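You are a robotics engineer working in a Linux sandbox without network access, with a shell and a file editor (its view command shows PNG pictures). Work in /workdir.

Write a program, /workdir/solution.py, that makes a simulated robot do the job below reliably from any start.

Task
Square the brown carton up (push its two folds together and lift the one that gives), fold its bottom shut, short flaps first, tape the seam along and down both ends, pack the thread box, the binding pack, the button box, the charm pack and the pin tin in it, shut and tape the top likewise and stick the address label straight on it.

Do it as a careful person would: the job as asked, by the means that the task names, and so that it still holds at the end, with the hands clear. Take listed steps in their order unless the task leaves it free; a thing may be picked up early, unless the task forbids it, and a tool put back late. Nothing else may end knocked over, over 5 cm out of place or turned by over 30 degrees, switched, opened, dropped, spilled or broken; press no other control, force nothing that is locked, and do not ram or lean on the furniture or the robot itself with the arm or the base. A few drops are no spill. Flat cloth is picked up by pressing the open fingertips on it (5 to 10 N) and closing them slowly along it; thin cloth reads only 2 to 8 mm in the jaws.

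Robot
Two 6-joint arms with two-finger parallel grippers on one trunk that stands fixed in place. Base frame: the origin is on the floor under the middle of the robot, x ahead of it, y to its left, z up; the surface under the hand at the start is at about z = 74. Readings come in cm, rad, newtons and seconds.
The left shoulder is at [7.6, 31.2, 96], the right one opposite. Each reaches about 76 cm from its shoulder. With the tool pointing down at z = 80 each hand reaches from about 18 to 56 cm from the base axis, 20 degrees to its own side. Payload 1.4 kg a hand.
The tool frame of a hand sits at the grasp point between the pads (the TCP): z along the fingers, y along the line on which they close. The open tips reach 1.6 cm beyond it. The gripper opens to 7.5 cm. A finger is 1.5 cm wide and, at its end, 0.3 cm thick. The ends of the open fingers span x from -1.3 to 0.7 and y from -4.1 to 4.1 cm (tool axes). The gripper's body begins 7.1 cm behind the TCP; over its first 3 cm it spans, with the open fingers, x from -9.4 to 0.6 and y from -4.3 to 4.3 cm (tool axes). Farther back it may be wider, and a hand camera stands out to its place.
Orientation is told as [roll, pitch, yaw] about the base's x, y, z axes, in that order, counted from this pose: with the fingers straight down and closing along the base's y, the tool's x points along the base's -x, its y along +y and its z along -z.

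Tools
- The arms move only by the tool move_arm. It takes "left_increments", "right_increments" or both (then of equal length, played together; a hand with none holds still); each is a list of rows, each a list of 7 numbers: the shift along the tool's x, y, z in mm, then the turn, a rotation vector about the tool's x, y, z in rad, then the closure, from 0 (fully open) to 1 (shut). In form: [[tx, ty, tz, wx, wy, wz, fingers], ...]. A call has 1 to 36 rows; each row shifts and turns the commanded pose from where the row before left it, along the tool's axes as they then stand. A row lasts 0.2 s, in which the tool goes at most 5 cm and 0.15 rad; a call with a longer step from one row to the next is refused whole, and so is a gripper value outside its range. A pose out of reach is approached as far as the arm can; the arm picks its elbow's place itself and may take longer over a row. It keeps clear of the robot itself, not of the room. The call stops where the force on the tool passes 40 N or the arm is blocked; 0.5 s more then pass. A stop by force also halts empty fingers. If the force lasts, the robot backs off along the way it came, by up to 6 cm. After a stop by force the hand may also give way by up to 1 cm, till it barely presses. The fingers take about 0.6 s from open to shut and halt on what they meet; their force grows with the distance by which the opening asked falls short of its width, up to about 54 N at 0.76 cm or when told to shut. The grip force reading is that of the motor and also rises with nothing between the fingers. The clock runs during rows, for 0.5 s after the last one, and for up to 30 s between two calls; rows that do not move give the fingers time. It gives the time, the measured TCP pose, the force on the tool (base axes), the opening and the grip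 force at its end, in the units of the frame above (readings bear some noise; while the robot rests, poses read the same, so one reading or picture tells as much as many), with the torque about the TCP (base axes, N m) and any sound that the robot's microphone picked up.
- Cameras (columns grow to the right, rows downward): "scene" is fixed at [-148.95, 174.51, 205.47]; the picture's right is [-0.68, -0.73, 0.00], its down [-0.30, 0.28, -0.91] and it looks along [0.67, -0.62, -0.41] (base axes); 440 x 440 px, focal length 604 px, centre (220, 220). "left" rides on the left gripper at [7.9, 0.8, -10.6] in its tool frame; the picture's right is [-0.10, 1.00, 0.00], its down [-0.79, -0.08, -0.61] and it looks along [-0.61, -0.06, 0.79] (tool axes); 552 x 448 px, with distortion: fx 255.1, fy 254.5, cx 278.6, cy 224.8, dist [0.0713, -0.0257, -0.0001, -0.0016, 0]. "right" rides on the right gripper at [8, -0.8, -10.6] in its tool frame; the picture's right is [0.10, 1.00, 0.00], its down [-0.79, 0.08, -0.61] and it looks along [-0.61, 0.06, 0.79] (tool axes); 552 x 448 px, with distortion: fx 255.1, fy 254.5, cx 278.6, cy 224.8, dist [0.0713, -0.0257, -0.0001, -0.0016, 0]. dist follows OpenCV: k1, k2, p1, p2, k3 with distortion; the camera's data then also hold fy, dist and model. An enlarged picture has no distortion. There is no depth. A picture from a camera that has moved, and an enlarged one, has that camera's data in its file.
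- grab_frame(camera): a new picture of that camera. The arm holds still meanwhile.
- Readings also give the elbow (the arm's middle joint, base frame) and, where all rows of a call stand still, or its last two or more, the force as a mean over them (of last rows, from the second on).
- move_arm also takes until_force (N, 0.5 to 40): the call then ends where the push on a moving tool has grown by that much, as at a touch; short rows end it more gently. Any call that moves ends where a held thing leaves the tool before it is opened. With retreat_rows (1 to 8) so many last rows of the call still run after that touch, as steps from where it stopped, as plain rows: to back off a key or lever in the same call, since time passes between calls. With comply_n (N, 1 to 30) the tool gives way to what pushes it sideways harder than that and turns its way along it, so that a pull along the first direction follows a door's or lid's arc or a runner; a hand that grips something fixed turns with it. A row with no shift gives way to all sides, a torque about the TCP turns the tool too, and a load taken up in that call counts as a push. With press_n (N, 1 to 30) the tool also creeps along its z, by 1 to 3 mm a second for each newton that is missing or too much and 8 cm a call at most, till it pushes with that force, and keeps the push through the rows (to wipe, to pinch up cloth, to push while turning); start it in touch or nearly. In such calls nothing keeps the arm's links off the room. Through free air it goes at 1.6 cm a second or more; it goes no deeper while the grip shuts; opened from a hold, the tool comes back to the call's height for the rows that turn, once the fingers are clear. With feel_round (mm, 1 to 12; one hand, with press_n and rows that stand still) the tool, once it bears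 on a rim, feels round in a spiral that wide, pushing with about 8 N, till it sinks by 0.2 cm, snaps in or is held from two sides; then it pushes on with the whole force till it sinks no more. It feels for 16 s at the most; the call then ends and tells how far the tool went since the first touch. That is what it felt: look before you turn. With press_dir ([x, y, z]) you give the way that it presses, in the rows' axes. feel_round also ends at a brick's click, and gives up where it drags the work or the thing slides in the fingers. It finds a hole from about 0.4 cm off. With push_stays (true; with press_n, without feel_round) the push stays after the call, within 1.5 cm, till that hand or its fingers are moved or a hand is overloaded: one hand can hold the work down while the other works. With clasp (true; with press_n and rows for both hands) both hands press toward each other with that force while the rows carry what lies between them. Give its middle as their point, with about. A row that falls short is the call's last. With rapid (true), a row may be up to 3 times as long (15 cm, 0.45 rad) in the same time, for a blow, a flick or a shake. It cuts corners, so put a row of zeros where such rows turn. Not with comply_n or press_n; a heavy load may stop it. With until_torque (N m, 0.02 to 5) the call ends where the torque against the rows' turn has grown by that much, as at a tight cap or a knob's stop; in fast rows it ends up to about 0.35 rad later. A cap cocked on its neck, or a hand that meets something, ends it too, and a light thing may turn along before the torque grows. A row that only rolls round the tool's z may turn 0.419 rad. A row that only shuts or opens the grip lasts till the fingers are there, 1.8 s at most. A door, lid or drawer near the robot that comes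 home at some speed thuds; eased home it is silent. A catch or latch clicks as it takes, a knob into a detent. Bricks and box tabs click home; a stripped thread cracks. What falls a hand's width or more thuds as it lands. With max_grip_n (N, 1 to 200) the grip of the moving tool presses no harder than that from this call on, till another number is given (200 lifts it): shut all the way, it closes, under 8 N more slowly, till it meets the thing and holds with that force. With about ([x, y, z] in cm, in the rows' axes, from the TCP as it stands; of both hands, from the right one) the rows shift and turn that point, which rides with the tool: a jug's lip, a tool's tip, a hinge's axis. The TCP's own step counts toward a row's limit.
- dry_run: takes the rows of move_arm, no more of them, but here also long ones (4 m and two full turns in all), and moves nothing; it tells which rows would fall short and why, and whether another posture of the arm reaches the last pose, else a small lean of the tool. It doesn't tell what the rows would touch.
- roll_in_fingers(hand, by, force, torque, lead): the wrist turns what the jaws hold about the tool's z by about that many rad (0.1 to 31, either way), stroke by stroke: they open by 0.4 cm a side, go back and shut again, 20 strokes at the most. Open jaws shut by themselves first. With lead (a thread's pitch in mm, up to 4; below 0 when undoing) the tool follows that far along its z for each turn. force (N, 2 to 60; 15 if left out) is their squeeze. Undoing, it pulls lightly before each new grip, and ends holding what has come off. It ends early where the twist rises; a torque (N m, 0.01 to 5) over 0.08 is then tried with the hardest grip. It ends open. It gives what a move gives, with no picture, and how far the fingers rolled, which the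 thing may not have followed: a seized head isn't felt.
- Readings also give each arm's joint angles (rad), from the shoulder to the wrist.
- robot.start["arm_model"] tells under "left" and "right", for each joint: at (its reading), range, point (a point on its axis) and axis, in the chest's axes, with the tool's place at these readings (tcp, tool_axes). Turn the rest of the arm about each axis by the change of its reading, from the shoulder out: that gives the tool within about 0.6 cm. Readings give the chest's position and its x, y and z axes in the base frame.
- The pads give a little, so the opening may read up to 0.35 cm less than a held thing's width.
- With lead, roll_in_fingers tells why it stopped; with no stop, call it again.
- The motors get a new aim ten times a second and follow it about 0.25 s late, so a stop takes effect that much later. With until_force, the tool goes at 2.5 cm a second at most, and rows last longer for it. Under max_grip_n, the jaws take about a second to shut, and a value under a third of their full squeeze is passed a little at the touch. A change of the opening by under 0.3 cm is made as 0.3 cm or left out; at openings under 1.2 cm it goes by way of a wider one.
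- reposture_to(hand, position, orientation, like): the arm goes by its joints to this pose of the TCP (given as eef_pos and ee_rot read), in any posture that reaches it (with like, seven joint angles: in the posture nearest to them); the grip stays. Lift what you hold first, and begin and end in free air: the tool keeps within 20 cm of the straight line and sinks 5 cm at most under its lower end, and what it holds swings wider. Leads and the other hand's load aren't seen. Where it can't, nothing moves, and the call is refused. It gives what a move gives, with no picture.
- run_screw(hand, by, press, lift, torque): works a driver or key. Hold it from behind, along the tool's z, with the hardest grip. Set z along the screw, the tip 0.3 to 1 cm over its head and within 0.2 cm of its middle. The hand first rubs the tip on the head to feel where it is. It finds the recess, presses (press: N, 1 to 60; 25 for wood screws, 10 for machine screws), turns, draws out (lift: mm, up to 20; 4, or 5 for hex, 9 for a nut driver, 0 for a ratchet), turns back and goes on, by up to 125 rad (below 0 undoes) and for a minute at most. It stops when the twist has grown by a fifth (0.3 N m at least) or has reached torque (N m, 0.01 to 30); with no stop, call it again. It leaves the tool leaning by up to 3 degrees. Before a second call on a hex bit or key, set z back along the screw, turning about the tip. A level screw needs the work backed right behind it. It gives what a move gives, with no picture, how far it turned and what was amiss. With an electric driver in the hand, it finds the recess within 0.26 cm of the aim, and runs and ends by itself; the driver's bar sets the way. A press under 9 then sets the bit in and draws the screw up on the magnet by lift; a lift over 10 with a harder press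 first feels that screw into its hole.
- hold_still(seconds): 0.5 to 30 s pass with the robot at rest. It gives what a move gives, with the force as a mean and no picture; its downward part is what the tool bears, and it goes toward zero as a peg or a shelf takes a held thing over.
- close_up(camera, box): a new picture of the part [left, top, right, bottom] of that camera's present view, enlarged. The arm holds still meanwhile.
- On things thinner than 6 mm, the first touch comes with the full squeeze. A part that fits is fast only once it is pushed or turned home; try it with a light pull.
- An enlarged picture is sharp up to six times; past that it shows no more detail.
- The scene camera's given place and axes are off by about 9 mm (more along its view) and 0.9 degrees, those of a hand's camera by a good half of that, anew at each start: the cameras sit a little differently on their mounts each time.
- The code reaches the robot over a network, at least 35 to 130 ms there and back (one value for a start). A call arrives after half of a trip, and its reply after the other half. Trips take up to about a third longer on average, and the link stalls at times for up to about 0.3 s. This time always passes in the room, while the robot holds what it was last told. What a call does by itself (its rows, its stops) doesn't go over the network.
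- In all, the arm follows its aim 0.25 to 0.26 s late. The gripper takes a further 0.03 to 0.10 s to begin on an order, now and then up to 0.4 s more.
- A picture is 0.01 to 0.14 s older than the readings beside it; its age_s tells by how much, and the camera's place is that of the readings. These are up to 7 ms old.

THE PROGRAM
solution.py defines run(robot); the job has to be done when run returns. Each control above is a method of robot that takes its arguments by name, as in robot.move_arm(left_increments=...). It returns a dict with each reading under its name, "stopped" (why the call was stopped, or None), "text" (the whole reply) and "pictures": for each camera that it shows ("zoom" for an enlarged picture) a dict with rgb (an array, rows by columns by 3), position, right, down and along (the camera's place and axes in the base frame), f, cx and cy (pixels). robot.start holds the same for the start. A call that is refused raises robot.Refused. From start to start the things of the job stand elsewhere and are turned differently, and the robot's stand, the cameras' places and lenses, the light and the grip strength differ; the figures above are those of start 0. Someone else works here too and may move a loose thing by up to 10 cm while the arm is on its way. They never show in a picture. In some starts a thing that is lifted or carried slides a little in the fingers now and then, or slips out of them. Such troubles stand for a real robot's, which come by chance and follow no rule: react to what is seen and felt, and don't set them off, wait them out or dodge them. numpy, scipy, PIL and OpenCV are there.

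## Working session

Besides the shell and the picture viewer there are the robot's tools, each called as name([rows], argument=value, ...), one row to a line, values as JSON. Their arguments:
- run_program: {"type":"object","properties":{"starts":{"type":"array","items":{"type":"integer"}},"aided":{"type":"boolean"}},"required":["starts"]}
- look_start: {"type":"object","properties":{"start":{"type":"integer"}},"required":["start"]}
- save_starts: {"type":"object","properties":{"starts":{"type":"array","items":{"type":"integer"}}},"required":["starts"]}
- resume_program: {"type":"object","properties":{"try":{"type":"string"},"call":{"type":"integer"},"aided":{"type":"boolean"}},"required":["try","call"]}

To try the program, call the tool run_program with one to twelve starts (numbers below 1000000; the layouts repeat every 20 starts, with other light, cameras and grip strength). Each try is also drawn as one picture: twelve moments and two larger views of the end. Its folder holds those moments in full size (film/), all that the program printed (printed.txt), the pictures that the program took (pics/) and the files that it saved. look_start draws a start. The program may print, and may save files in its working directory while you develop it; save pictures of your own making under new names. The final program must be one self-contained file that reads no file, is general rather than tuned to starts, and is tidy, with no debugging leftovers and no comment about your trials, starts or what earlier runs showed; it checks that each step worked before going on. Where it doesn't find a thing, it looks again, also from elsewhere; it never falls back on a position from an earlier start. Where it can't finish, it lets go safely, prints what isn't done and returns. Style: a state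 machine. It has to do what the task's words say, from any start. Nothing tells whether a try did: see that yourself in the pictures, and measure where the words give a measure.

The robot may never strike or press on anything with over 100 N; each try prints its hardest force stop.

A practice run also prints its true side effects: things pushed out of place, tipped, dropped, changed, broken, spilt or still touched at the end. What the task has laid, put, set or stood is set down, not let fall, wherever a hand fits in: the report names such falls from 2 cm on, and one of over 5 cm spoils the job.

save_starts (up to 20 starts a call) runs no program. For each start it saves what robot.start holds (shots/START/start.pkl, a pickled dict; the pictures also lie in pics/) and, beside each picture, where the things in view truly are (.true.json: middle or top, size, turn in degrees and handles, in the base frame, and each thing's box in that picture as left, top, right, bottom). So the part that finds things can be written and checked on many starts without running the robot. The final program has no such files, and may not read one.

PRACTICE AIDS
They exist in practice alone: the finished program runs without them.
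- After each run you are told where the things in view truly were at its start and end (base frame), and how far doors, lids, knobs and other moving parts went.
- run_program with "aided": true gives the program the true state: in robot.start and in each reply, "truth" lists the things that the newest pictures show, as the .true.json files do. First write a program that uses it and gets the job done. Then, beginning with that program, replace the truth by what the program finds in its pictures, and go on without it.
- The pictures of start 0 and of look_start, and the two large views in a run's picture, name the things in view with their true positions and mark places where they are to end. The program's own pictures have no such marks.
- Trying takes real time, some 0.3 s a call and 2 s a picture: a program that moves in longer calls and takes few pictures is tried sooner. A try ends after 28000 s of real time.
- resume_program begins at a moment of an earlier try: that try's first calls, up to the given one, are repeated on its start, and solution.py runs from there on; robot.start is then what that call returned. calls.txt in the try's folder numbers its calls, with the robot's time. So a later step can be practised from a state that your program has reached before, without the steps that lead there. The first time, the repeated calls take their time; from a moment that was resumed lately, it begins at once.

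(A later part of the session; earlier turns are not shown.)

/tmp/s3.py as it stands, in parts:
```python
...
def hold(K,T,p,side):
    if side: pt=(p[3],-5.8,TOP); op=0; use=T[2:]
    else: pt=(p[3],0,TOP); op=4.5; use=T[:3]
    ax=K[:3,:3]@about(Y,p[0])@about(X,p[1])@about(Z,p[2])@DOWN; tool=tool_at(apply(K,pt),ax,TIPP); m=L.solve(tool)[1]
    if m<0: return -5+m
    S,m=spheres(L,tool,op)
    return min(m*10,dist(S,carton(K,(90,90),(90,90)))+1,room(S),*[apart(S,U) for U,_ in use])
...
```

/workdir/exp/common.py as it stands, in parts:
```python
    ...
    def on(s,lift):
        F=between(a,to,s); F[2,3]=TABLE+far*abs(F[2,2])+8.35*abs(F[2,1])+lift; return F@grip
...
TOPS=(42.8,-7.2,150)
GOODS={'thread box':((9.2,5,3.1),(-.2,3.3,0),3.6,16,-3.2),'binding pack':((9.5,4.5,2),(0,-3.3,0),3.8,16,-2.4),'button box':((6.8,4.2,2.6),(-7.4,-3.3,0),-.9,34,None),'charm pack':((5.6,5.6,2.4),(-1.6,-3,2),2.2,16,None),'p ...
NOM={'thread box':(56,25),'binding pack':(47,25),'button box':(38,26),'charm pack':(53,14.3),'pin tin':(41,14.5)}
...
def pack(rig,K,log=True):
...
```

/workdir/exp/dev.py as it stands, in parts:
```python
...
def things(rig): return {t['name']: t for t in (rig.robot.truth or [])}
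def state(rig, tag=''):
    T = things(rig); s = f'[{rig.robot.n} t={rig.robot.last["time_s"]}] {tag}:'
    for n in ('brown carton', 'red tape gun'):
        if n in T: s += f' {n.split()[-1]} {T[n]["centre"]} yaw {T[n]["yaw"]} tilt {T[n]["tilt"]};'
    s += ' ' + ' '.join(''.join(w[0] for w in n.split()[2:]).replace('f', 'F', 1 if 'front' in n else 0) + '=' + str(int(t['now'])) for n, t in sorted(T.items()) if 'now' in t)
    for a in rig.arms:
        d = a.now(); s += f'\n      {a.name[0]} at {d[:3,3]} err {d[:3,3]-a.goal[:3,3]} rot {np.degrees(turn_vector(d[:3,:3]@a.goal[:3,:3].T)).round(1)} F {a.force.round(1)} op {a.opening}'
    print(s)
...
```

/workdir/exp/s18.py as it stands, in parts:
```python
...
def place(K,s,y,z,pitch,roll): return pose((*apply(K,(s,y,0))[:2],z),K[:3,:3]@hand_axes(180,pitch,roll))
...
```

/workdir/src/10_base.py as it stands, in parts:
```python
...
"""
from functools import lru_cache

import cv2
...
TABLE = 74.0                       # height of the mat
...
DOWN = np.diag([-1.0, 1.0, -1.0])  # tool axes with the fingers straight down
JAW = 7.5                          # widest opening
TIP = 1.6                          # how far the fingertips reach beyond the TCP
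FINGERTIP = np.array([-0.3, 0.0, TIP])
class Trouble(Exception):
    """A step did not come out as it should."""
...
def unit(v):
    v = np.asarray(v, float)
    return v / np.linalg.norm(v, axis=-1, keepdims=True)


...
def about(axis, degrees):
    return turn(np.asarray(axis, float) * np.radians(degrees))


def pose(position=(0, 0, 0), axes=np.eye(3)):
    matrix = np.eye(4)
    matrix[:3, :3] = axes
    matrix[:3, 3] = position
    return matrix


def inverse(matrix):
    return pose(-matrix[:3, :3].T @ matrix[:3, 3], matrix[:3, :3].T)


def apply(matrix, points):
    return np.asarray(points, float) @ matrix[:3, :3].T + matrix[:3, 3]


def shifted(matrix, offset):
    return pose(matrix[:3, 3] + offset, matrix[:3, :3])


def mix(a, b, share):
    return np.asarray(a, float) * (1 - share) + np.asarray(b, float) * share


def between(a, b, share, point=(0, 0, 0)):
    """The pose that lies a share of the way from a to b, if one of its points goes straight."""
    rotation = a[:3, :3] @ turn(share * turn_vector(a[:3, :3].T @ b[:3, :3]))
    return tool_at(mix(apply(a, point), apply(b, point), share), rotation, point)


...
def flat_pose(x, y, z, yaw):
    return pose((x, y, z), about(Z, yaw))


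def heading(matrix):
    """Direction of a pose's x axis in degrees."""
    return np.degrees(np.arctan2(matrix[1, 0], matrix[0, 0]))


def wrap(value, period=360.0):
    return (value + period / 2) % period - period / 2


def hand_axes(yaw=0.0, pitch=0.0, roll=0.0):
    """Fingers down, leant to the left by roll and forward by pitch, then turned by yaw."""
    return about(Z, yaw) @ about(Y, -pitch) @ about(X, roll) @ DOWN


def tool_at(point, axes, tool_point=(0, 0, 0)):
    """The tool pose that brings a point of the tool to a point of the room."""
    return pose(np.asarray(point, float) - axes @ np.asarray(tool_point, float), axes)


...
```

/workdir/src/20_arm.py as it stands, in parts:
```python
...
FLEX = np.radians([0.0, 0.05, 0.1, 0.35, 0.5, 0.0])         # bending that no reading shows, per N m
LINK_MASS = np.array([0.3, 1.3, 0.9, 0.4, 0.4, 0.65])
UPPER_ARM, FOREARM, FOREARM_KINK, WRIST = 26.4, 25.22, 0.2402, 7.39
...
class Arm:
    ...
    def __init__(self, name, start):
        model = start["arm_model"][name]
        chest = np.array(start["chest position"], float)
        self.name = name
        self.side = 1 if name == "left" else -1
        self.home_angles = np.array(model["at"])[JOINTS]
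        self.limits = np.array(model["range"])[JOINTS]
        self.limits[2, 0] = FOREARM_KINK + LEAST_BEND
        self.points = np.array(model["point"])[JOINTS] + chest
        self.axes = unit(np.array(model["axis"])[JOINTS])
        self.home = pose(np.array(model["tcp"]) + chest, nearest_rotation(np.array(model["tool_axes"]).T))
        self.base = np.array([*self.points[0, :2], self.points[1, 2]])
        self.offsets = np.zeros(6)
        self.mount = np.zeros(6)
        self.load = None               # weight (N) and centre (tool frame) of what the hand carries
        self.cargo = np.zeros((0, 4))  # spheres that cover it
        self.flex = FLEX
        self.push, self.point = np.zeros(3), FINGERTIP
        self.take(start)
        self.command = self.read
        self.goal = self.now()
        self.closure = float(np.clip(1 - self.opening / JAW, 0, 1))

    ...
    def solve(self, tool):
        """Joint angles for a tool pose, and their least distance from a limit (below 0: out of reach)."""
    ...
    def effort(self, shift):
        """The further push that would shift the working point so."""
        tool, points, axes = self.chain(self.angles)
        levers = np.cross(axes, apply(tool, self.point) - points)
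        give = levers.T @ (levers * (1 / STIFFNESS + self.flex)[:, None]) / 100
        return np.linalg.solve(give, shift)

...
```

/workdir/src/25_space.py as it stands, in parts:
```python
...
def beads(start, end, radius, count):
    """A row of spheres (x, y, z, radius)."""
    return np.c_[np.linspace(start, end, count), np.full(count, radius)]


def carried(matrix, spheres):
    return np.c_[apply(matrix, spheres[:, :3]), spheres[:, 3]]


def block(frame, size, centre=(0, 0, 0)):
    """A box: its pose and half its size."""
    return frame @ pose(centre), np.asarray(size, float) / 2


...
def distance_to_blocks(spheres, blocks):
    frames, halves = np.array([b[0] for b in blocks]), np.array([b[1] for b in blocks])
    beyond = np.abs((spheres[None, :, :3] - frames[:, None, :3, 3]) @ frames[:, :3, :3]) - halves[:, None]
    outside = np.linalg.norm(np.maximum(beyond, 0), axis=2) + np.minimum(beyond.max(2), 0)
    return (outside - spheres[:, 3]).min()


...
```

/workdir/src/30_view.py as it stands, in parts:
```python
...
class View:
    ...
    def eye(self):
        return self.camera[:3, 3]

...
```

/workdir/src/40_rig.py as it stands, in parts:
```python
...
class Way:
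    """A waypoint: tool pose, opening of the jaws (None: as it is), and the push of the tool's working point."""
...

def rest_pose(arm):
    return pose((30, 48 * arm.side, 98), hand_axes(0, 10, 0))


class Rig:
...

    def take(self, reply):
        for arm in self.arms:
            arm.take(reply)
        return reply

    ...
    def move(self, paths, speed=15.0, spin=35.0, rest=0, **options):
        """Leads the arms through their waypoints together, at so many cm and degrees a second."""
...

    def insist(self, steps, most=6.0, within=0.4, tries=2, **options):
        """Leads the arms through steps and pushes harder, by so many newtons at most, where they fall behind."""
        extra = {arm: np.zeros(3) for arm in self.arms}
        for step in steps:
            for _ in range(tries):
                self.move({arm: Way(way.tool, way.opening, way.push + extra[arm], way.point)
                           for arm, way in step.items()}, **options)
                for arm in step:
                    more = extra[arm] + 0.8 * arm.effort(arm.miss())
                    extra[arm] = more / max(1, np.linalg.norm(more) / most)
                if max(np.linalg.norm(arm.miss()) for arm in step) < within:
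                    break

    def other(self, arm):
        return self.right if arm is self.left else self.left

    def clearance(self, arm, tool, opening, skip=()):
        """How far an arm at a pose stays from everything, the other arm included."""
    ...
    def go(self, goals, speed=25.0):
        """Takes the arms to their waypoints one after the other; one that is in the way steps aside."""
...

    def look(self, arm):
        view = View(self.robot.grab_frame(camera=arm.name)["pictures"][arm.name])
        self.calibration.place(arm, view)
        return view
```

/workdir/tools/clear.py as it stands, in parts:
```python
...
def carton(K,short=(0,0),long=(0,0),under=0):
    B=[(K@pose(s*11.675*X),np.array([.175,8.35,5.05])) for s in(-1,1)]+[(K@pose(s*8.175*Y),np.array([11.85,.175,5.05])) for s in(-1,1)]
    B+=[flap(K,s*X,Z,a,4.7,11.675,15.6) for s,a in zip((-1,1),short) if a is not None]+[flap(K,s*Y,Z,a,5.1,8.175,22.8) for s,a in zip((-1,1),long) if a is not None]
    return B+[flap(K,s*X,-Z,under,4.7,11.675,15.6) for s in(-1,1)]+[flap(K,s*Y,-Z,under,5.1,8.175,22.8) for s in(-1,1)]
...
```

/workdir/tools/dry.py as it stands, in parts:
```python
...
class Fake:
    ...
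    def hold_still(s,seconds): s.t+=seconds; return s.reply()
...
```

```bash
cd /workdir && mkdir -p exp/old && cp src/60_steps.py src/62_gun.py exp/common.py exp/dev.py src/40_rig.py exp/old/ && rm src/60_steps.py && cat > src/50_carton.py <<'EOF'


# ---------------------------------------------------------------- the carton's shape

LENGTH, WIDTH, HEIGHT = 23.7, 16.7, 10.1   # outside of the walls
CARD, FLAP = 0.35, 8.0
SHORT_HINGE, LONG_HINGE = 4.7, 5.1         # above the middle of the walls
LID = LONG_HINGE + CARD                    # outer face of the shut flaps, with a little to spare
OUTWARD = np.array([X, -X, Y, -Y])         # the two short walls, then the two long ones
FLAT_SHEAR = 88.0
OPEN, SHUT = (0.0,) * 4, (90.0,) * 4


class Carton:
    """Place and shape of the carton.

    Its frame lies in the middle of the walls, with x along the long ones and z out of the end that is
    worked on. It lies on the long wall at +y, or stands with that end up. Shear is how far it is from
    square; flaps and under tell how far the flaps of that end and of the other one are bent inward.
    """

    def __init__(self, place, lying, shear=0.0, flaps=OPEN, under=OPEN):
        self.place, self.lying, self.shear = np.array(place, float), lying, shear
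        self.flaps, self.under = np.array(flaps, float), np.array(under, float)
        self.depth = LONG_HINGE + (FLAP if self.under[2] < 45 else CARD / 2)
        height = CARD + (WIDTH / 2 - CARD) * np.cos(np.radians(shear)) if lying else self.depth
        self.frame = flat_pose(*self.place[:2], TABLE + height, self.place[2])
        if lying:
            self.frame = self.frame @ pose(axes=about(X, -90))

    def but(self, **changes):
        now = dict(place=self.place, lying=self.lying, shear=self.shear, flaps=self.flaps, under=self.under)
        return Carton(**{**now, **changes})

    def blocks(self):
        """The four walls, the flaps that are worked on, and the other flaps."""
        slant = about(Z, -self.shear)
        walls, flaps, under = [], [], []
        for index, outward in enumerate(OUTWARD):
            short = index < 2
            normal = slant @ outward if short else outward
            middle = (outward * (LENGTH / 2 - CARD) if short else slant @ outward * (WIDTH / 2 - CARD))
            middle = middle + normal * CARD / 2
            edge = np.array([-normal[1], normal[0], 0])
            span = (WIDTH if short else LENGTH) - 2 * CARD
            walls.append(block(self.frame @ pose(middle, np.array([edge, Z, normal]).T), (span, HEIGHT, CARD)))
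            for up, degrees, plates in ((1, self.flaps[index], flaps), (-1, self.under[index], under)):
                cos, sin = np.cos(np.radians(degrees)), np.sin(np.radians(degrees))
                axes = np.array([up * edge, up * cos * Z - sin * normal, cos * normal + up * sin * Z]).T
                hinge = pose(middle + up * Z * (SHORT_HINGE if short else LONG_HINGE), axes)
                plates.append(block(self.frame @ hinge, (span - 0.3, FLAP, CARD), (0, FLAP / 2, 0)))
        return walls + flaps + under

    def near(self, place, distance, degrees):
        return np.hypot(*(self.place - place)[:2]) < distance and abs(self.place[2] - place[2]) < degrees
EOF
cat > src/60_fold.py <<'EOF'


# ---------------------------------------------------------------- handling the carton

FLAT_PLACE = (39.5, -16.5, 90.0)    # x, y and heading where it is squared up,
LYING_PLACE = (39.8, -8.5, 90.0)    # where it lies on its side,
TAPING_PLACE = (44.0, -8.8, 145.0)  # where it is folded and taped,
PACKING_PLACE = (42.8, -7.2, 150.0)  # where it is packed
LABEL_PLACE = (42.0, -4.5, 170.0)   # and where it gets its label
CARTON_WEIGHT = 1.3
MAT_FRICTION = 0.4


def lean_axes(frame, along=0.0, across=0.0, yaw=0.0):
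    """Fingers down, with the wrist leant toward the frame's x by along and toward its y by across."""
    return frame[:3, :3] @ about(X, -across) @ about(Y, along) @ about(Z, yaw) @ DOWN


def touch(frame, point, axes, force=(0, 0, 0), opening=None):
    """A waypoint with the fingertips at a point of a frame, pushing with a force in its axes."""
    return Way(tool_at(apply(frame, point), axes, FINGERTIP), opening, frame[:3, :3] @ force)


def together(steps):
    return {arm: [step[arm] for step in steps] for arm in steps[0]}


def lift_off(rig, arms, offset=(0, 0, 3)):
    """Ends the hands' push and lifts them."""
    rig.move({arm: [Way(arm.goal), shifted(arm.goal, offset)] for arm in arms}, speed=6)


def drag(rig, carton, place):
    """Slides the flat or the shut carton over the mat under two fingertips."""
    spread, top = (10.5, TABLE + 1.0) if carton.lying else (8.0, TABLE + 2 * LID)
    press = 9.0
    others = [b for name, blocks in rig.things.items() if name != "carton" for b in blocks]
    distance = np.hypot(*(carton.place - place)[:2]) + np.radians(abs(carton.place[2] - place[2])) * spread
    shares = np.linspace(0, 1, 2 + int(distance / 2.5))

    def path(power):
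        return [(*mix(carton.place, place, share ** power)[:2], mix(carton.place, place, share)[2]) for share in shares]

    def room(places):
        outlines = [outline_points(carton.but(place=at).blocks(), 3.0)[0] for at in places[1:]]
        return min(distance_to_blocks(np.c_[points, np.zeros(len(points))], others) for points in outlines)

    def tips(at):
        return {arm: apply(flat_pose(*at[:2], top, at[2]), (arm.side * spread, 0, 0)) for arm in rig.arms}

    def hands(at, rise, force, toward=None):
        ways = {}
        for arm, point in tips(at).items():
            pull = 0 if toward is None else MAT_FRICTION * force * unit(point - tips(toward)[arm] + 1e-6)
            axes = hand_axes(-15 * arm.side, 12, -15 * arm.side)
            ways[arm] = touch(np.eye(4), point + rise * Z, axes, pull - force * Z, 0)
        return ways

    places = max((path(power) for power in (1, 0.5, 2)), key=lambda places: min(room(places), 1.5))
    rig.go(hands(places[0], 3, 0))
    rig.move(together([hands(places[0], 0, 0), hands(places[0], 0, press)]), speed=4)
    rig.insist([hands(at, 0, press, before) for before, at in zip(places, places[1:])], most=3, speed=5, level=True)
    rig.move(together([hands(place, 0, press), hands(place, 0, 0), hands(place, 3, 0)]), speed=5)
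    return carton.but(place=place)


def square_up(rig, carton):
    """Pushes the two folds together, lifts the one that gives, and bends it past square so that it stays."""
    left, right = rig.arms
    side = WIDTH - 2 * CARD
    wall = carton.blocks()[2][0]
    frame = flat_pose(*wall[:2, 3], TABLE, carton.place[2] - 90)
    stop, hinge = np.array([0, 11.7, 0.2]), np.array([0, -11.7, 0.4])
    tip, left_axes = (-0.1, 0, TIP), frame[:3, :3] @ hand_axes(0, 0, -45)

    def at(degrees, force, roll=0, steep=None, bite=1.0, back=0.0):
        fold = hinge + (side - 0.1) * about(X, -degrees) @ -Y
        line = unit(fold - stop)
        press = line if steep is None else about(X, -steep) @ -Y
        axes = frame[:3, :3] @ hand_axes(0, min(0.27 * degrees, -roll, 33), roll)
        point = (-0.1, 0, TIP - bite)
        return {left: Way(tool_at(apply(frame, stop + back * Y), left_axes, tip), 0,
                          frame[:3, :3] @ (line * (1, 1, 0) * force - 2 * Z * (force > 0)), tip),
                right: Way(tool_at(apply(frame, fold + back * press), axes, point), 0,
                           frame[:3, :3] @ (-press * force), point)}

    opened = 90 - carton.shear
    lifting = [(30, 9, 0), (45, 6, -10), (60, 5, -20), (75, 4, -30), (90, 4, -40)]
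    if opened < 15:
        start = at(0, 0, bite=0.2, back=1.3)
    else:
        start = at(opened, 0, np.interp(opened, (30, 90), (0, -40)), back=1.5)
    rig.go({arm: Way(shifted(way.tool, 5 * Z), 0) for arm, way in start.items()})
    rig.move(start, speed=8)
    if opened < 15:
        breaking = ((2, 3), (5, 16), (8, 20), (12, 18), (20, 13))
        rig.move(together([at(degrees, force, bite=0.5) for degrees, force in breaking]), speed=4, spin=10)
    rig.move(together([at(*step) for step in lifting if step[0] > opened] + [at(97, 6, -45, 70)]), speed=6, spin=20)
    rig.move({left: [shifted(left.goal, (0, 5, 6)), shifted(left.goal, (0, 22, 16))]})
    rig.move({right: [at(*step, 80)[right] for step in ((105, 6, -45), (120, 5, -40), (135, 4, -35))]}, speed=6, spin=20)
    rig.wait(6)
    rig.move({right: [at(degrees, force, -40, 80)[right] for degrees, force in ((120, 1), (100, 0), (85, 0))]},
             speed=6, spin=20)
    rig.move({right: shifted(right.goal, (0, -5, 6))})
    return carton.but(place=(*wall[:2, 3], carton.place[2]), shear=0.0)


def stand_up(rig, carton, place):
    """Pinches the upper long flap of the lying carton and stands it on its far end."""
    hand = rig.left
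    standing = carton.but(place=place, lying=False)
    offset = inverse(carton.frame) @ carton.blocks()[7][0]
    grip = pose(apply(offset, (0, 2, 0)) + 3 * X, lean_axes(np.eye(4), 55, 0, 180))
    edge = carton.frame @ pose((0, WIDTH / 2, -carton.depth))

    def tipped(degrees):
        return edge @ pose(axes=about(X, degrees)) @ inverse(edge) @ carton.frame

    def rising(degrees):
        return pose((tipped(degrees) @ grip)[:3, 3], (tipped(22) @ grip)[:3, :3])

    def carrying(share, lift):
        frame = between(tipped(22), standing.frame, share)
        frame[2, 3] = TABLE + carton.depth * abs(frame[2, 2]) + WIDTH / 2 * abs(frame[2, 1]) + lift
        return frame @ grip

    rig.go({hand: Way(rising(0) @ pose((0, 0, -5.5)), 4), rig.right: rest_pose(rig.right)})
    rig.move({hand: rising(0)}, speed=6)
    rig.move({hand: [Way(rising(degrees), opening) for degrees, opening in ((0, 2.4), (8, 1.9), (16, 1.3), (22, 1.2))]},
             speed=6)
    rig.grip({hand: 0})
    note("flap", hand.opening)
    hand.load = (CARTON_WEIGHT, apply(inverse(grip), (0, 0, 0)))
    rig.move({hand: [carrying(0, 1.5)] + [carrying(share, 2) for share in (0.25, 0.5, 0.75, 1)]}, speed=8, spin=22, rest=2)
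    rig.move({hand: carrying(1, 0)}, speed=3)
    hand.load = None
    rig.grip({hand: 3.5})
    back = carrying(1, 0) @ pose((0, 0, -5.5))
    rig.move({hand: [back, shifted(back @ pose((0, 0, -1)), 4 * Z)]})
    return standing


def clasp(rig, frame, force, across, clear=0.0, along=(30, 22)):
    """Waypoints with the two hands' tips against the end walls, at the origin of a frame."""
    return {arm: touch(frame, (arm.side * (LENGTH / 2 + clear), 0, 0), lean_axes(frame, lean * arm.side, tilt, -90),
                       (-arm.side * force, 0, 0), 0) for arm, lean, tilt in zip(rig.arms, along, across)}


def shift(rig, carton, place):
    """Takes the standing carton by its end walls to another place."""
    moved = carton.but(place=place)
    start, end = (state.frame @ pose((0, 0, 1.5)) for state in (carton, moved))

    def at(frame, rise, force, clear=0.0):
        return clasp(rig, shifted(frame, rise * Z), force, (30, 42), clear, (32, 30))

    rig.go(at(start, 0, 0, 2.5))
    rig.move(together([at(start, 0, 0), at(start, 0, 9), at(start, 1.2, 9), at(end, 1.2, 9), at(end, -0.2, 5),
                       at(end, 0, 0), at(end, 0, 0, 2.5)]), speed=5, spin=15)
    return moved


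def lay_over(rig, carton):
    """Lifts the carton off its open flaps by its end walls, lets it swing, and lays it on its side."""
    radius, foot, force = WIDTH / 2 + 5, 13.9, 8.0
    start = carton.frame @ pose((0, 5, 0.8))
    end = flat_pose(41.5, -8.5, TABLE + radius, 90)

    def rolled(degrees):
        cos, sin = np.cos(np.radians(degrees)), np.sin(np.radians(degrees))
        return end @ pose((0, radius * sin + foot * (1 - cos), radius * (cos - 1) + foot * sin + 0.2))

    high = rolled(22)
    high[2, 3] = TABLE + 20.5
    midway = between(start, high, 0.5)
    midway[2, 3] = TABLE + 20.3

    def lead(steps, **options):
        rig.move(together([clasp(rig, *step) for step in steps]), **options)

    rig.go(clasp(rig, start, 0, (30, 42), 2.5))
    lead([(start, 0, (30, 42)), (start, force, (30, 42))], speed=5)
    lead([(shifted(start, 3 * Z), force, (30, 42)), (midway, force, (25, 30))], speed=7, spin=20, rest=2)
    lead([(high, force, (10, 10)), (high, force, (-12, -12))], speed=7, spin=20, rest=2)
    lead([(rolled(25), force, (-12, -12)), (rolled(12), force, (-12, -12)), (rolled(0), 0.8 * force, (-10, -10))], speed=4)
    lead([(end, 0, (-10, -10)), (end, 0, (-5, -5), 2.5)], speed=4)
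    return Carton(LYING_PLACE, True, under=SHUT)


# ---------------------------------------------------------------- folding flaps

SHORT_STAGES = (0, 55, 92, 142)    # degrees of a short flap, for which the next three hold
SHORT_LEVER, SHORT_OFFSET = (6.5, 6.3, 5.3, 4.1), (3.0, 3.2, 3.8, 4.7)
SHORT_LEAN = {"left": ((38, -5, -91), (21, -1, -92), (16, -1, -93), (15, -2, -92)),
              "right": ((-10, 25, -55), (-10, 17, -87), (-4, 3, -86), (0, -2, -89))}
LONG_STEPS = ((0, 6.8), (8, 6.8), (18, 6.8), (30, 6.8), (45, 6.7), (60, 6.6), (75, 6.3), (91, 5.9))  # degrees, lever
LONG_LEAN = {"left": ((26, -40, 148), (24, 2, 148)), "right": ((2, 32, -162), (0, 5, -162))}
STOP_LEAN = {"left": (22, -35, 148), "right": (10, 44, 155)}


def flap_point(outward, degrees, lever, off):
    """A point on the outer face of a flap, or so far off it."""
    hinge, half = (SHORT_HINGE, (LENGTH - CARD) / 2) if outward[0] else (LONG_HINGE, (WIDTH - CARD) / 2)
    cos, sin = np.cos(np.radians(degrees)), np.sin(np.radians(degrees))
    return outward * (half - lever * sin + off * cos) + Z * (hinge + lever * cos + off * sin)


def flap_force(outward, degrees, lever):
    """The push that bends a flap's crease."""
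    moment = (28.0 if outward[0] else 42.0) * min(1, degrees / 15 + 0.1)
    return -(outward * np.cos(np.radians(degrees)) + Z * np.sin(np.radians(degrees))) * moment / lever


def fold_short_flaps(rig, carton):
    """Bends both short flaps at once, far past level, so that they spring back to level only."""
    def at(degrees, off=0.4, share=1.0):
        ways = {}
        for arm in rig.arms:
            outward = arm.side * X
            lever, offset, *lean = (np.interp(degrees, SHORT_STAGES, column) for column in
                                    (SHORT_LEVER, SHORT_OFFSET, *zip(*SHORT_LEAN[arm.name])))
            ways[arm] = touch(carton.frame, flap_point(outward, degrees, lever, off) + offset * Y,
                              lean_axes(carton.frame, *lean), share * flap_force(outward, degrees, lever), 0)
        return ways

    rig.go(at(0, 2.5, 0))
    for stretch in ((0, 10, 22), (45, 68), (88, 105), (125, 144, 144)):
        rig.insist([at(degrees) for degrees in stretch], most=3, tries=1, speed=6)
    rig.wait(6)
    rig.move(together([at(115, share=0.4), at(88, share=0), at(80, 3, 0)]), speed=8)
    return carton.but(shear=0.0, flaps=(85, 85, *carton.flaps[2:]))


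def fold_long_flap(rig, carton, mover):
    """Bends the long flap on one hand's side down once, while the other hand keeps the carton from sliding."""
    frame, stopper, outward = carton.frame, rig.other(mover), -mover.side * Y
    own, facing = (3, 2) if mover is rig.left else (2, 3)
    stop_height = LONG_HINGE + 3.5 if carton.flaps[facing] < 15 else 4.2

    def pushing(degrees, lever, off=0.4, share=1.0):
        force = share * flap_force(outward, degrees, lever)
        cos, sin = np.cos(np.radians(degrees)), np.sin(np.radians(degrees))
        rubbing = -0.3 * np.linalg.norm(force) * cos * (Z * cos - outward * sin)
        return touch(frame, flap_point(outward, degrees, lever, off),
                     lean_axes(frame, *mix(*LONG_LEAN[mover.name], degrees / 90)), force + rubbing, 0)

    def stopping(off, force):
        return touch(frame, -outward * (WIDTH / 2 + 0.25 + off) + stop_height * Z,
                     lean_axes(frame, *STOP_LEAN[stopper.name]), force * (outward - 0.2 * Z), 0)

    rig.go({mover: pushing(0, 6.8, 2, 0), stopper: stopping(2, 0)})
    rig.insist([{mover: pushing(*step), stopper: stopping(0, -0.85 * flap_force(outward, *step) @ outward)}
                for step in LONG_STEPS], speed=6)
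    rig.wait(3)
    rig.move({stopper: stopping(2, 0), mover: [pushing(70, 6, share=0.3), pushing(50, 6, share=0), pushing(45, 6, 3, 0)]},
             speed=8)
    flaps = carton.flaps.copy()
    flaps[own] = 50
    return carton.but(flaps=flaps)
EOF
cat > src/62_gun.py <<'EOF'


# ---------------------------------------------------------------- the tape gun

# Its frame lies in its middle, with x toward the roller and z up while it lies on its side.
ROLLER, ROLLER_RADIUS = np.array([14.15, -5.05, 0.0]), 1.2
BLADE = np.array([13.0, -2.6, 0.0])
GUN_LEVEL = TABLE + 2.9
GUN_WEIGHT, GUN_BALANCE = 4.3, np.array([2.5, 0.5, 0.0])
HANDLE_WIDTH = 2.2
FOREHAND = pose((-5.6, -1.75, -0.2), hand_axes(0, 25, 0))     # the grip that reaches it where it is kept
BACKHAND = pose((-5.0, -1.75, -0.7), hand_axes(180, -6, 0))   # the grip that can tape
GUN_PARK = flat_pose(38, -55, GUN_LEVEL, 40)                  # where both grips reach it
GUN_SPHERES = np.vstack(
    [beads((-14.3, -1.75, z), (-3, -1.75, z), 1.2, 6) for z in (-0.7, 0.7)]
    + [[(3.6 + 4.4 * np.cos(a), 0.9 + 4.4 * np.sin(a), z, 1.0) for a in np.arange(0, 6.28, 0.63)] for z in (-1.9, 1.9)]
    + [beads((-4, -2.7, -2.6), (11, -4.6, -2.6), 0.3, 6), beads(ROLLER - 1.7 * Z, ROLLER + 1.7 * Z, ROLLER_RADIUS, 3)])


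def gun_blocks(frame):
    return [block(frame, (13, HANDLE_WIDTH, 3.8), (-8.9, -1.75, 0)), block(frame, (10.7, 10.7, 5.8), (3.6, 0.9, 0)),
            block(frame, (7, 5, 5.8), (12, -3.8, 0))]


def gun_over(carton, along, height, tilt):
    """The gun's pose with its roller in the plane of the seam and its handle raised by tilt degrees."""
    axes = about(Y, -tilt) @ np.array([-X, Z, Y]).T
    return carton @ tool_at((along, 0, height), axes, ROLLER)


def take_gun(rig, frame, grip):
    hand, tool = rig.right, frame @ grip
    rig.go({hand: Way(tool @ pose((0, 0, -6)), 4.5)})
    rig.move({hand: tool}, speed=8)
    rig.grip({hand: 0}, max_grip_n=200)
    note("gun", hand.opening)
    if abs(hand.opening - HANDLE_WIDTH) > 0.5:
        raise Trouble("the hand missed the gun's handle")
    del rig.things["gun"]
    hand.hold("gun", carried(inverse(grip), GUN_SPHERES), (GUN_WEIGHT, apply(inverse(grip), GUN_BALANCE)))
    rig.move({hand: shifted(tool, 5 * Z)}, speed=6)


def lay_gun(rig, frame, grip):
    hand, tool = rig.right, frame @ grip
    rig.go({hand: shifted(tool, 4 * Z)}, speed=18)
    rig.move({hand: shifted(tool, 0.1 * Z)}, speed=4)
    hand.hold(None)
    rig.move({hand: tool})
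    rig.grip({hand: 4.5})
    rig.things["gun"] = gun_blocks(frame)
    rig.move({hand: tool @ pose((0, 0, -6))})


class Taping:
    """One strip of tape: up the far wall, along the seam, and down the near wall."""

    END, TOP = LENGTH / 2 + ROLLER_RADIUS, LID + ROLLER_RADIUS   # the roller's middle on a wall and on the flaps
    LEG = 6.5

    def __init__(self, rig, carton):
        self.rig, self.frame = rig, carton.frame
        self.extra = np.zeros(3)       # push that makes up for the drag, in the carton's axes
        self.paid_out = 0

    def way(self, along, height, tilt, push=(0, 0, 0)):
        return Way(gun_over(self.frame, along, height, tilt) @ BACKHAND, None, self.frame[:3, :3] @ push,
                   apply(inverse(BACKHAND), ROLLER))

    def roll(self, steps, normal=(0, 0, 0), force=0.0):
        """Leads the roller through steps while it presses along a normal; it never rolls back."""
        hand, axes, normal = self.rig.right, self.frame[:3, :3], np.asarray(normal, float)
        for step in steps:
            way = self.way(*step)
            ahead = unit(apply(way.tool, way.point) - apply(hand.goal, way.point) + 1e-9) @ axes
            for _ in range(3):
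                reply = self.rig.move({hand: self.way(*step, normal * force + self.extra)}, speed=4, spin=20)
                self.paid_out += heard(reply, "rip")
                miss = hand.miss() @ axes
                miss -= normal * (normal @ miss)
                behind = miss @ ahead
                self.extra = self.extra + 0.7 * hand.effort(axes @ (miss - 0.5 * ahead * min(behind, 0))) @ axes
                self.extra /= max(1, np.linalg.norm(self.extra) / 6)
                note("roll", step, apply(inverse(self.frame) @ hand.now(), way.point), self.extra, hand.opening)
                if np.linalg.norm(miss) > 3:
                    raise Trouble("the roller has left its way")
                if behind < 0.5:
                    break

    def shut_flaps(self):
        """The left hand's open fingers press both long flaps down."""
        hand, axes = self.rig.left, lean_axes(self.frame, 30, 0, 180)
        self.rig.go({hand: touch(self.frame, (6, 0, LID + 8), axes, opening=JAW)})
        steps = ((4, 0, JAW), (3, 8, 7), (1.5, 14, 6), (0.3, 20, 5))
        self.rig.move({hand: [touch(self.frame, (6, 0, LID + rise), axes, -force * Z, opening)
                              for rise, force, opening in steps]}, speed=4, rest=1)
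        note("shut", hand.miss())
        if hand.miss()[2] < -0.8:
            raise Trouble("the long flaps do not go down")

    def steady(self, point, lean):
        """One fingertip holds the carton; more force than this would drive it into the card."""
        hand, axes = self.rig.left, lean_axes(self.frame, *lean)
        lift_off(self.rig, [hand], self.frame[:3, :3] @ (1.5, -2, 3))
        self.rig.go({hand: touch(self.frame, (*point, LID + 3), axes, opening=0)})
        self.rig.move({hand: [touch(self.frame, (*point, LID + 0.4), axes, -force * Z) for force in (0, 13)]}, speed=4)

    def far_half(self):
        hand, end, top = self.rig.right, self.END, self.TOP
        start = (-end, LID - self.LEG, 96)
        self.rig.go({hand: self.way(-end - 2.5, *start[1:])}, speed=15)
        self.rig.move({hand: [self.way(*start), self.way(*start, 7 * X + 0.7 * Z)]}, speed=3, rest=3)
        self.extra = 1.5 * Z
        self.roll([(-end, LID - depth, 96) for depth in (4.5, 2.5, 1.2)], X, 7)
        self.roll([(-end, LID - 0.9, 96)], X, 1)
        self.extra /= 2
        self.roll([(-end, top, 95), (-9.8, top, 92)])
        self.extra[2] = 0
        self.roll([(-9, top, 90), (-7, top, 88), (-4.5, top, 84)], -Z, 11)

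    def near_half(self):
        end, top = self.END, self.TOP
        self.steady((1.8, -6.3), (16, -47, 173))
        self.extra = 1.3 * X
        self.roll([(-1.5, top, 76), (1.5, top, 68), (4.5, top, 59), (7.5, top, 51), (10, top, 45)], -Z, 9)
        self.steady((-2.5, -2.2), (22, -46, 179))
        self.extra /= 2
        self.roll([(10.6, top, 45)], -Z, 1)
        self.roll([(end + 0.5, top - 0.2, 43), (end + 0.5, LID - 0.8, 41)])
        self.extra = -1.5 * Z
        self.roll([(end, LID - depth, 40) for depth in (2, 4.2, self.LEG)], -X, 6)

    def cut(self):
        """Tips the gun till its blade bites, and backs off."""
        hand = self.rig.right
        for tilt in range(47, 73, 5):
            reach = max(ROLLER_RADIUS, -apply(gun_over(np.eye(4), 0, 0, tilt), BLADE)[0])
            way = self.way(LENGTH / 2 + reach, LID - self.LEG, tilt, self.extra - 6 * X)
            if heard(self.rig.move({hand: way}, speed=3, spin=15), "snap"):
                break
        note("cut", tilt)
        reply = self.rig.move({hand: self.way(self.END + 4, LID - 6, 58)}, speed=3)
        if heard(reply, "rip"):
            raise Trouble("the tape is not cut")
        lift_off(self.rig, [self.rig.left], (0, 2, 3))
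EOF
cat > src/64_pack.py <<'EOF'


# ---------------------------------------------------------------- packing

BOARD_TOP = TABLE + 0.6
FLOOR = TABLE + 2 * CARD
RELEASE_ROLL = 14.0


@dataclass
class Good:
    """One of the things to pack."""
    name: str
    size: tuple
    turns: int          # in how many ways it can be turned without a change
    slot: tuple         # where it is set down: x and y in the carton's frame, and height over its floor
    ahead: float        # how far from its middle the fingertips take it
    pitch: float        # the hand's lean, with which it fits between the flaps there
    shove: float = None  # where its far end is pushed to, to make room

    def blocks(self, frame):
        return [block(frame, self.size)]

    def grip(self):
        """The tool's pose in its frame."""
        height = 0.45 * (1 + np.sin(np.radians(self.pitch))) - self.size[2] / 2
        return tool_at((self.ahead, 0, height), hand_axes(0, self.pitch, 0), FINGERTIP)

    def spheres(self):
        half = np.array(self.size) / 2 - 1
        return np.array([(*(half * (a, b, -1)), 1) for a in (-1, 0, 1) for b in (-1, 1)])


GOODS = (Good("thread box", (9.2, 5.0, 3.1), 2, (-0.2, 3.3, 0), 3.6, 16, -3.2),
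         Good("binding pack", (9.5, 4.5, 2.0), 2, (0.0, -3.3, 0), 3.8, 16, -2.4),
         Good("button box", (6.8, 4.2, 2.6), 2, (-7.4, -3.3, 0), -0.9, 34),
         Good("charm pack", (5.6, 5.6, 2.4), 4, (-1.6, -3.0, 2.0), 2.2, 16),
         Good("pin tin", (5.4, 5.4, 2.3), 24, (-7.0, 3.1, 0), 0.0, 35))
ENTRY = ((22, 40, -5, 0), (18.5, 34, -5.3, 0), (12.5, 28, -6, 0), (10, 27, -5.9, 0), (7.5, 27, -5.5, 0.3))


def best_grasp(rig, good, frame):
    """The tool pose that takes a thing with most room to spare."""
    hand, options = rig.left, []
    for spin, lean in product(np.arange(good.turns) * 360 / good.turns, (0, 8, -8, 16, -16)):
        tool = frame @ pose(axes=about(Z, spin) @ about(X, lean)) @ good.grip()
        tool = shifted(tool, 2.4 * abs(np.sin(np.radians(lean))) * Z)
        reach = min(hand.solve(shifted(tool, rise * Z))[1] for rise in (0, 7))
        if reach > 0.03:
            room = rig.clearance(hand, shifted(tool, 0.8 * Z), JAW, skip=(good.name,))
            options.append((min(room, 0.8) + 4 * min(reach, 0.25) - 0.03 * abs(lean) - 0.002 * abs(wrap(heading(tool) - 90)),
                            room, tool))
    if not options or max(options, key=lambda option: option[0])[1] < -0.3:
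        raise Trouble("the hand cannot get at the " + good.name)
    return max(options, key=lambda option: option[0])[2]


def take_good(rig, good, tool):
    hand = rig.left
    rig.move({hand: tool}, speed=7)
    rig.grip({hand: 0}, max_grip_n=30)
    note(good.name, hand.opening)
    if abs(hand.opening - good.size[1]) > 0.5:
        raise Trouble("the hand missed the " + good.name)
    del rig.things[good.name]
    hand.hold(good.name, carried(inverse(good.grip()), good.spheres()))
    rig.move({hand: shifted(tool, 6 * Z)}, speed=8)


def put_good(rig, good, carton):
    """Threads the hand in between the flaps, sets the thing down in its slot, and pushes it on if it has to."""
    hand, frame = rig.left, carton.frame
    floor, roll = FLOOR - frame[2, 3], RELEASE_ROLL * np.sign(good.slot[1])

    def inside(height, pitch, along, aside, opening=None):
        axes = frame[:3, :3] @ about(X, roll * aside) @ hand_axes(180, pitch, 0)
        return touch(frame, (along, aside * good.slot[1], floor + height), axes, opening=opening)

    def behind(height, along, aside=1.0, opening=None):
        pitch = np.interp(along, (-8.2, -7.2, -6.45, -5.2, -3.75), (42, 38, 33, 25, 16))
        return inside(height, pitch, along, aside, opening)

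    rise = good.slot[2] + good.size[2] / 2 + good.size[1] / 2 * np.sin(np.radians(RELEASE_ROLL))
    down = frame @ pose((*good.slot[:2], floor + rise), about(X, roll) @ about(Z, 180)) @ good.grip()
    above = shifted(down, (3.6 - good.slot[2]) * Z)
    rig.go({hand: inside(*ENTRY[0])})
    rig.move({hand: [inside(*step) for step in ENTRY[1:]] + [above]}, speed=8, spin=25, rest=1)
    rig.move({hand: down}, speed=5, rest=1)
    note("down", hand.miss(), hand.opening)
    hand.hold(None)
    rig.grip({hand: good.size[1] + 0.9})
    if good.shove is not None:
        height = good.size[2] - 1.2
        rig.move({hand: [above, behind(height + 2.4, -6, 0.9, 3.5), behind(height + 2.4, -8, 0.9, 2)]}, speed=7)
        rig.move({hand: behind(height, -8)}, speed=5)
        rig.move({hand: [behind(height, along) for along in (-6, good.shove - 1.4)]}, speed=4, rest=1)
        above = shifted(hand.goal, 2.5 * Z)
    rig.move({hand: [above] + [inside(*step, 3.5) for step in ENTRY[::-1]]}, speed=10, spin=25)
EOF
cat > src/66_label.py <<'EOF'


# ---------------------------------------------------------------- the label

# Its frame lies in its middle, with x pointing away from the end that overhangs the feeder.
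LABEL_SIZE, LABEL_LEVEL = (11.4, 7.6, 0.02), TABLE + 7.5
LABEL_PINCH = -4.3
LABEL_ON_CARTON = flat_pose(0, 3.9, LONG_HINGE + CARD / 2, 180)   # beside the seam


def feeder_blocks(frame):
    return [block(frame, (11.8, 12, 7.5), (2.6, 0, -3.8))]


def pinch(frame, swing, along=LABEL_PINCH, rise=0.0, back=0.0):
    """The tool's pose with one finger under the label and one over it; the arm is swung aside by so many degrees."""
    axes = about(Z, swing) @ about(Y, 22) @ np.array([-Y, -Z, X]).T
    return frame @ tool_at((along, 0, rise) - back * about(Z, swing) @ X, axes, FINGERTIP)


def take_label(rig, frame):
    """Pinches the label's free end and peels it off; returns the swing of the grip."""
    hand = rig.right

    def room(swing):
        return min(min(rig.clearance(hand, pinch(frame, swing, back=back), 3, skip=("feeder",)), 2.0) for back in (0, 4))

    swing = max((0, 6, -6, 12, -12, 18), key=room)
    rig.go({hand: Way(pinch(frame, swing, back=4.2), 3)})
    rig.move({hand: pinch(frame, swing)}, speed=4, rest=1)
    rig.grip({hand: 0})
    rig.move({hand: [pinch(frame, swing, rise=9), pinch(frame, swing, rise=12, back=1.5)]}, speed=4)
    note("label", swing, hand.opening)
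    hand.hold("label", np.vstack([beads((x, 0, 2), (x, 2.5, 11.5), 1, 5) for x in (-3.3, -0.3, 2.7)]))
    return swing


def on_label(frame, x, y, rise, force=0.0):
    return touch(frame, (x, y, rise), frame[:3, :3] @ hand_axes(80, -13, -18), -force * Z, 0)


def lay_label(rig, frame, swing):
    """Sets the label's far end down first, and lets go of the near end while the left hand holds it."""
    left, right = rig.arms
    free = LABEL_SIZE[0] / 2 - LABEL_PINCH + 0.25

    def held(degrees):
        return pinch(frame, swing, LABEL_SIZE[0] / 2 - free * np.cos(np.radians(degrees)), free * np.sin(np.radians(degrees)))

    rig.go({right: shifted(held(35), 4 * Z)}, speed=12)
    for degrees in (35, 25, 12, 3.5):
        rig.move({right: held(degrees)}, speed=3, rest=1)
    right.hold(None)
    rig.go({left: on_label(frame, 2, 0, 3)})
    rig.move({left: [on_label(frame, 2, 0, 0.3), on_label(frame, 2, 0, 0.3, 10)]}, speed=4)
    rig.move({right: Way(held(4), 1.2)}, rest=2)
    rig.move({right: [pinch(frame, swing, rise=1, back=1), pinch(frame, swing, rise=1, back=5)]}, speed=3)
    rig.move({right: pinch(frame, swing, rise=5, back=8)})
    lift_off(rig, [left])
    rig.go({arm: rest_pose(arm) for arm in rig.arms})


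def press_label(rig, frame):
    """Dabs the label down all over; rubbing it would drag the carton along."""
    spots = [(x, y * (-1) ** row) for row, x in enumerate(np.linspace(4.7, -4.7, 6)) for y in (-2.5, 0, 2.5)]
    rig.go({rig.left: on_label(frame, *spots[0], 3)})
    rig.move({rig.left: [on_label(frame, *spot, rise, force) for spot in spots
                         for rise, force in ((1.3, 0), (0.3, 8), (0.3, 8), (1.3, 0))]}, speed=6)
    lift_off(rig, [rig.left])
EOF
python3 - <<'EOF'
import re
p='/workdir/src/10_base.py'; s=open(p).read()
s=s.replace("from functools import lru_cache\n","from collections import Counter\nfrom dataclasses import dataclass\nfrom functools import lru_cache\nfrom itertools import product\n"); open(p,'w').write(s)
p='/workdir/src/20_arm.py'; s=open(p).read()
s=s.replace('''        self.load = None               # weight (N) and centre (tool frame) of what the hand carries
        self.cargo = np.zeros((0, 4))  # spheres that cover it
        self.flex = FLEX
''','''        self.hold(None)
''').replace('''    def take(self, reply):
        name = self.name''','''    def hold(self, name, cargo=np.zeros((0, 4)), load=None):
        """Notes what the hand carries: spheres that cover it, and its weight and centre, in the tool's frame."""
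        self.holding, self.cargo, self.load = name, cargo, load
        self.flex = FLEX + (GRIP_FLEX if load else 0)

    def take(self, reply):
        name = self.name''').replace("LINK_MASS =","GRIP_FLEX = np.radians([0.0, 0.0, 0.0, 0.0, 0.0, 1.5])      # and that of the fingers under a load\nLINK_MASS =")
open(p,'w').write(s)
p='/workdir/src/40_rig.py'; s=open(p).read()
s=s.replace('''def rest_pose(arm):''','''def heard(reply, sound):
    return any(line.startswith("heard") and sound in line for line in reply["text"].split("\\n"))


def rest_pose(arm):''')
s=s.replace("def insist(self, steps, most=6.0, within=0.4, tries=2, **options):","def insist(self, steps, most=6.0, within=0.4, tries=2, level=False, **options):")
s=s.replace('''                for arm in step:
                    more = extra[arm] + 0.8 * arm.effort(arm.miss())
                    extra[arm] = more / max(1, np.linalg.norm(more) / most)
                if max(np.linalg.norm(arm.miss()) for arm in step) < within:
''','''                for arm in step:
                    more = extra[arm] + 0.8 * arm.effort(arm.miss() * counted) * counted
                    extra[arm] = more / max(1, np.linalg.norm(more) / most)
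                if max(np.linalg.norm(arm.miss() * counted) for arm in step) < within:
''').replace('''        extra = {arm: np.zeros(3) for arm in self.arms}
''','''        extra = {arm: np.zeros(3) for arm in self.arms}
        counted = np.array([1, 1, 0 if level else 1])
''')
s=s.replace('''    def look(self, arm):''','''    def wait(self, seconds):
        self.take(self.robot.hold_still(seconds=seconds))

    def look(self, arm):''')
open(p,'w').write(s)
EOF
grep -n 'def reposture\|reposture' -r exp/*.py | head -5
```

```text
exp/e3.py:27:    b.last=robot.reposture_to(hand=h,position=[36,-60,86],orientation=[0,0,0]);b.cmd[h]=(np.array([36,-60,86.]),R);b.rep(h,'repost')
```

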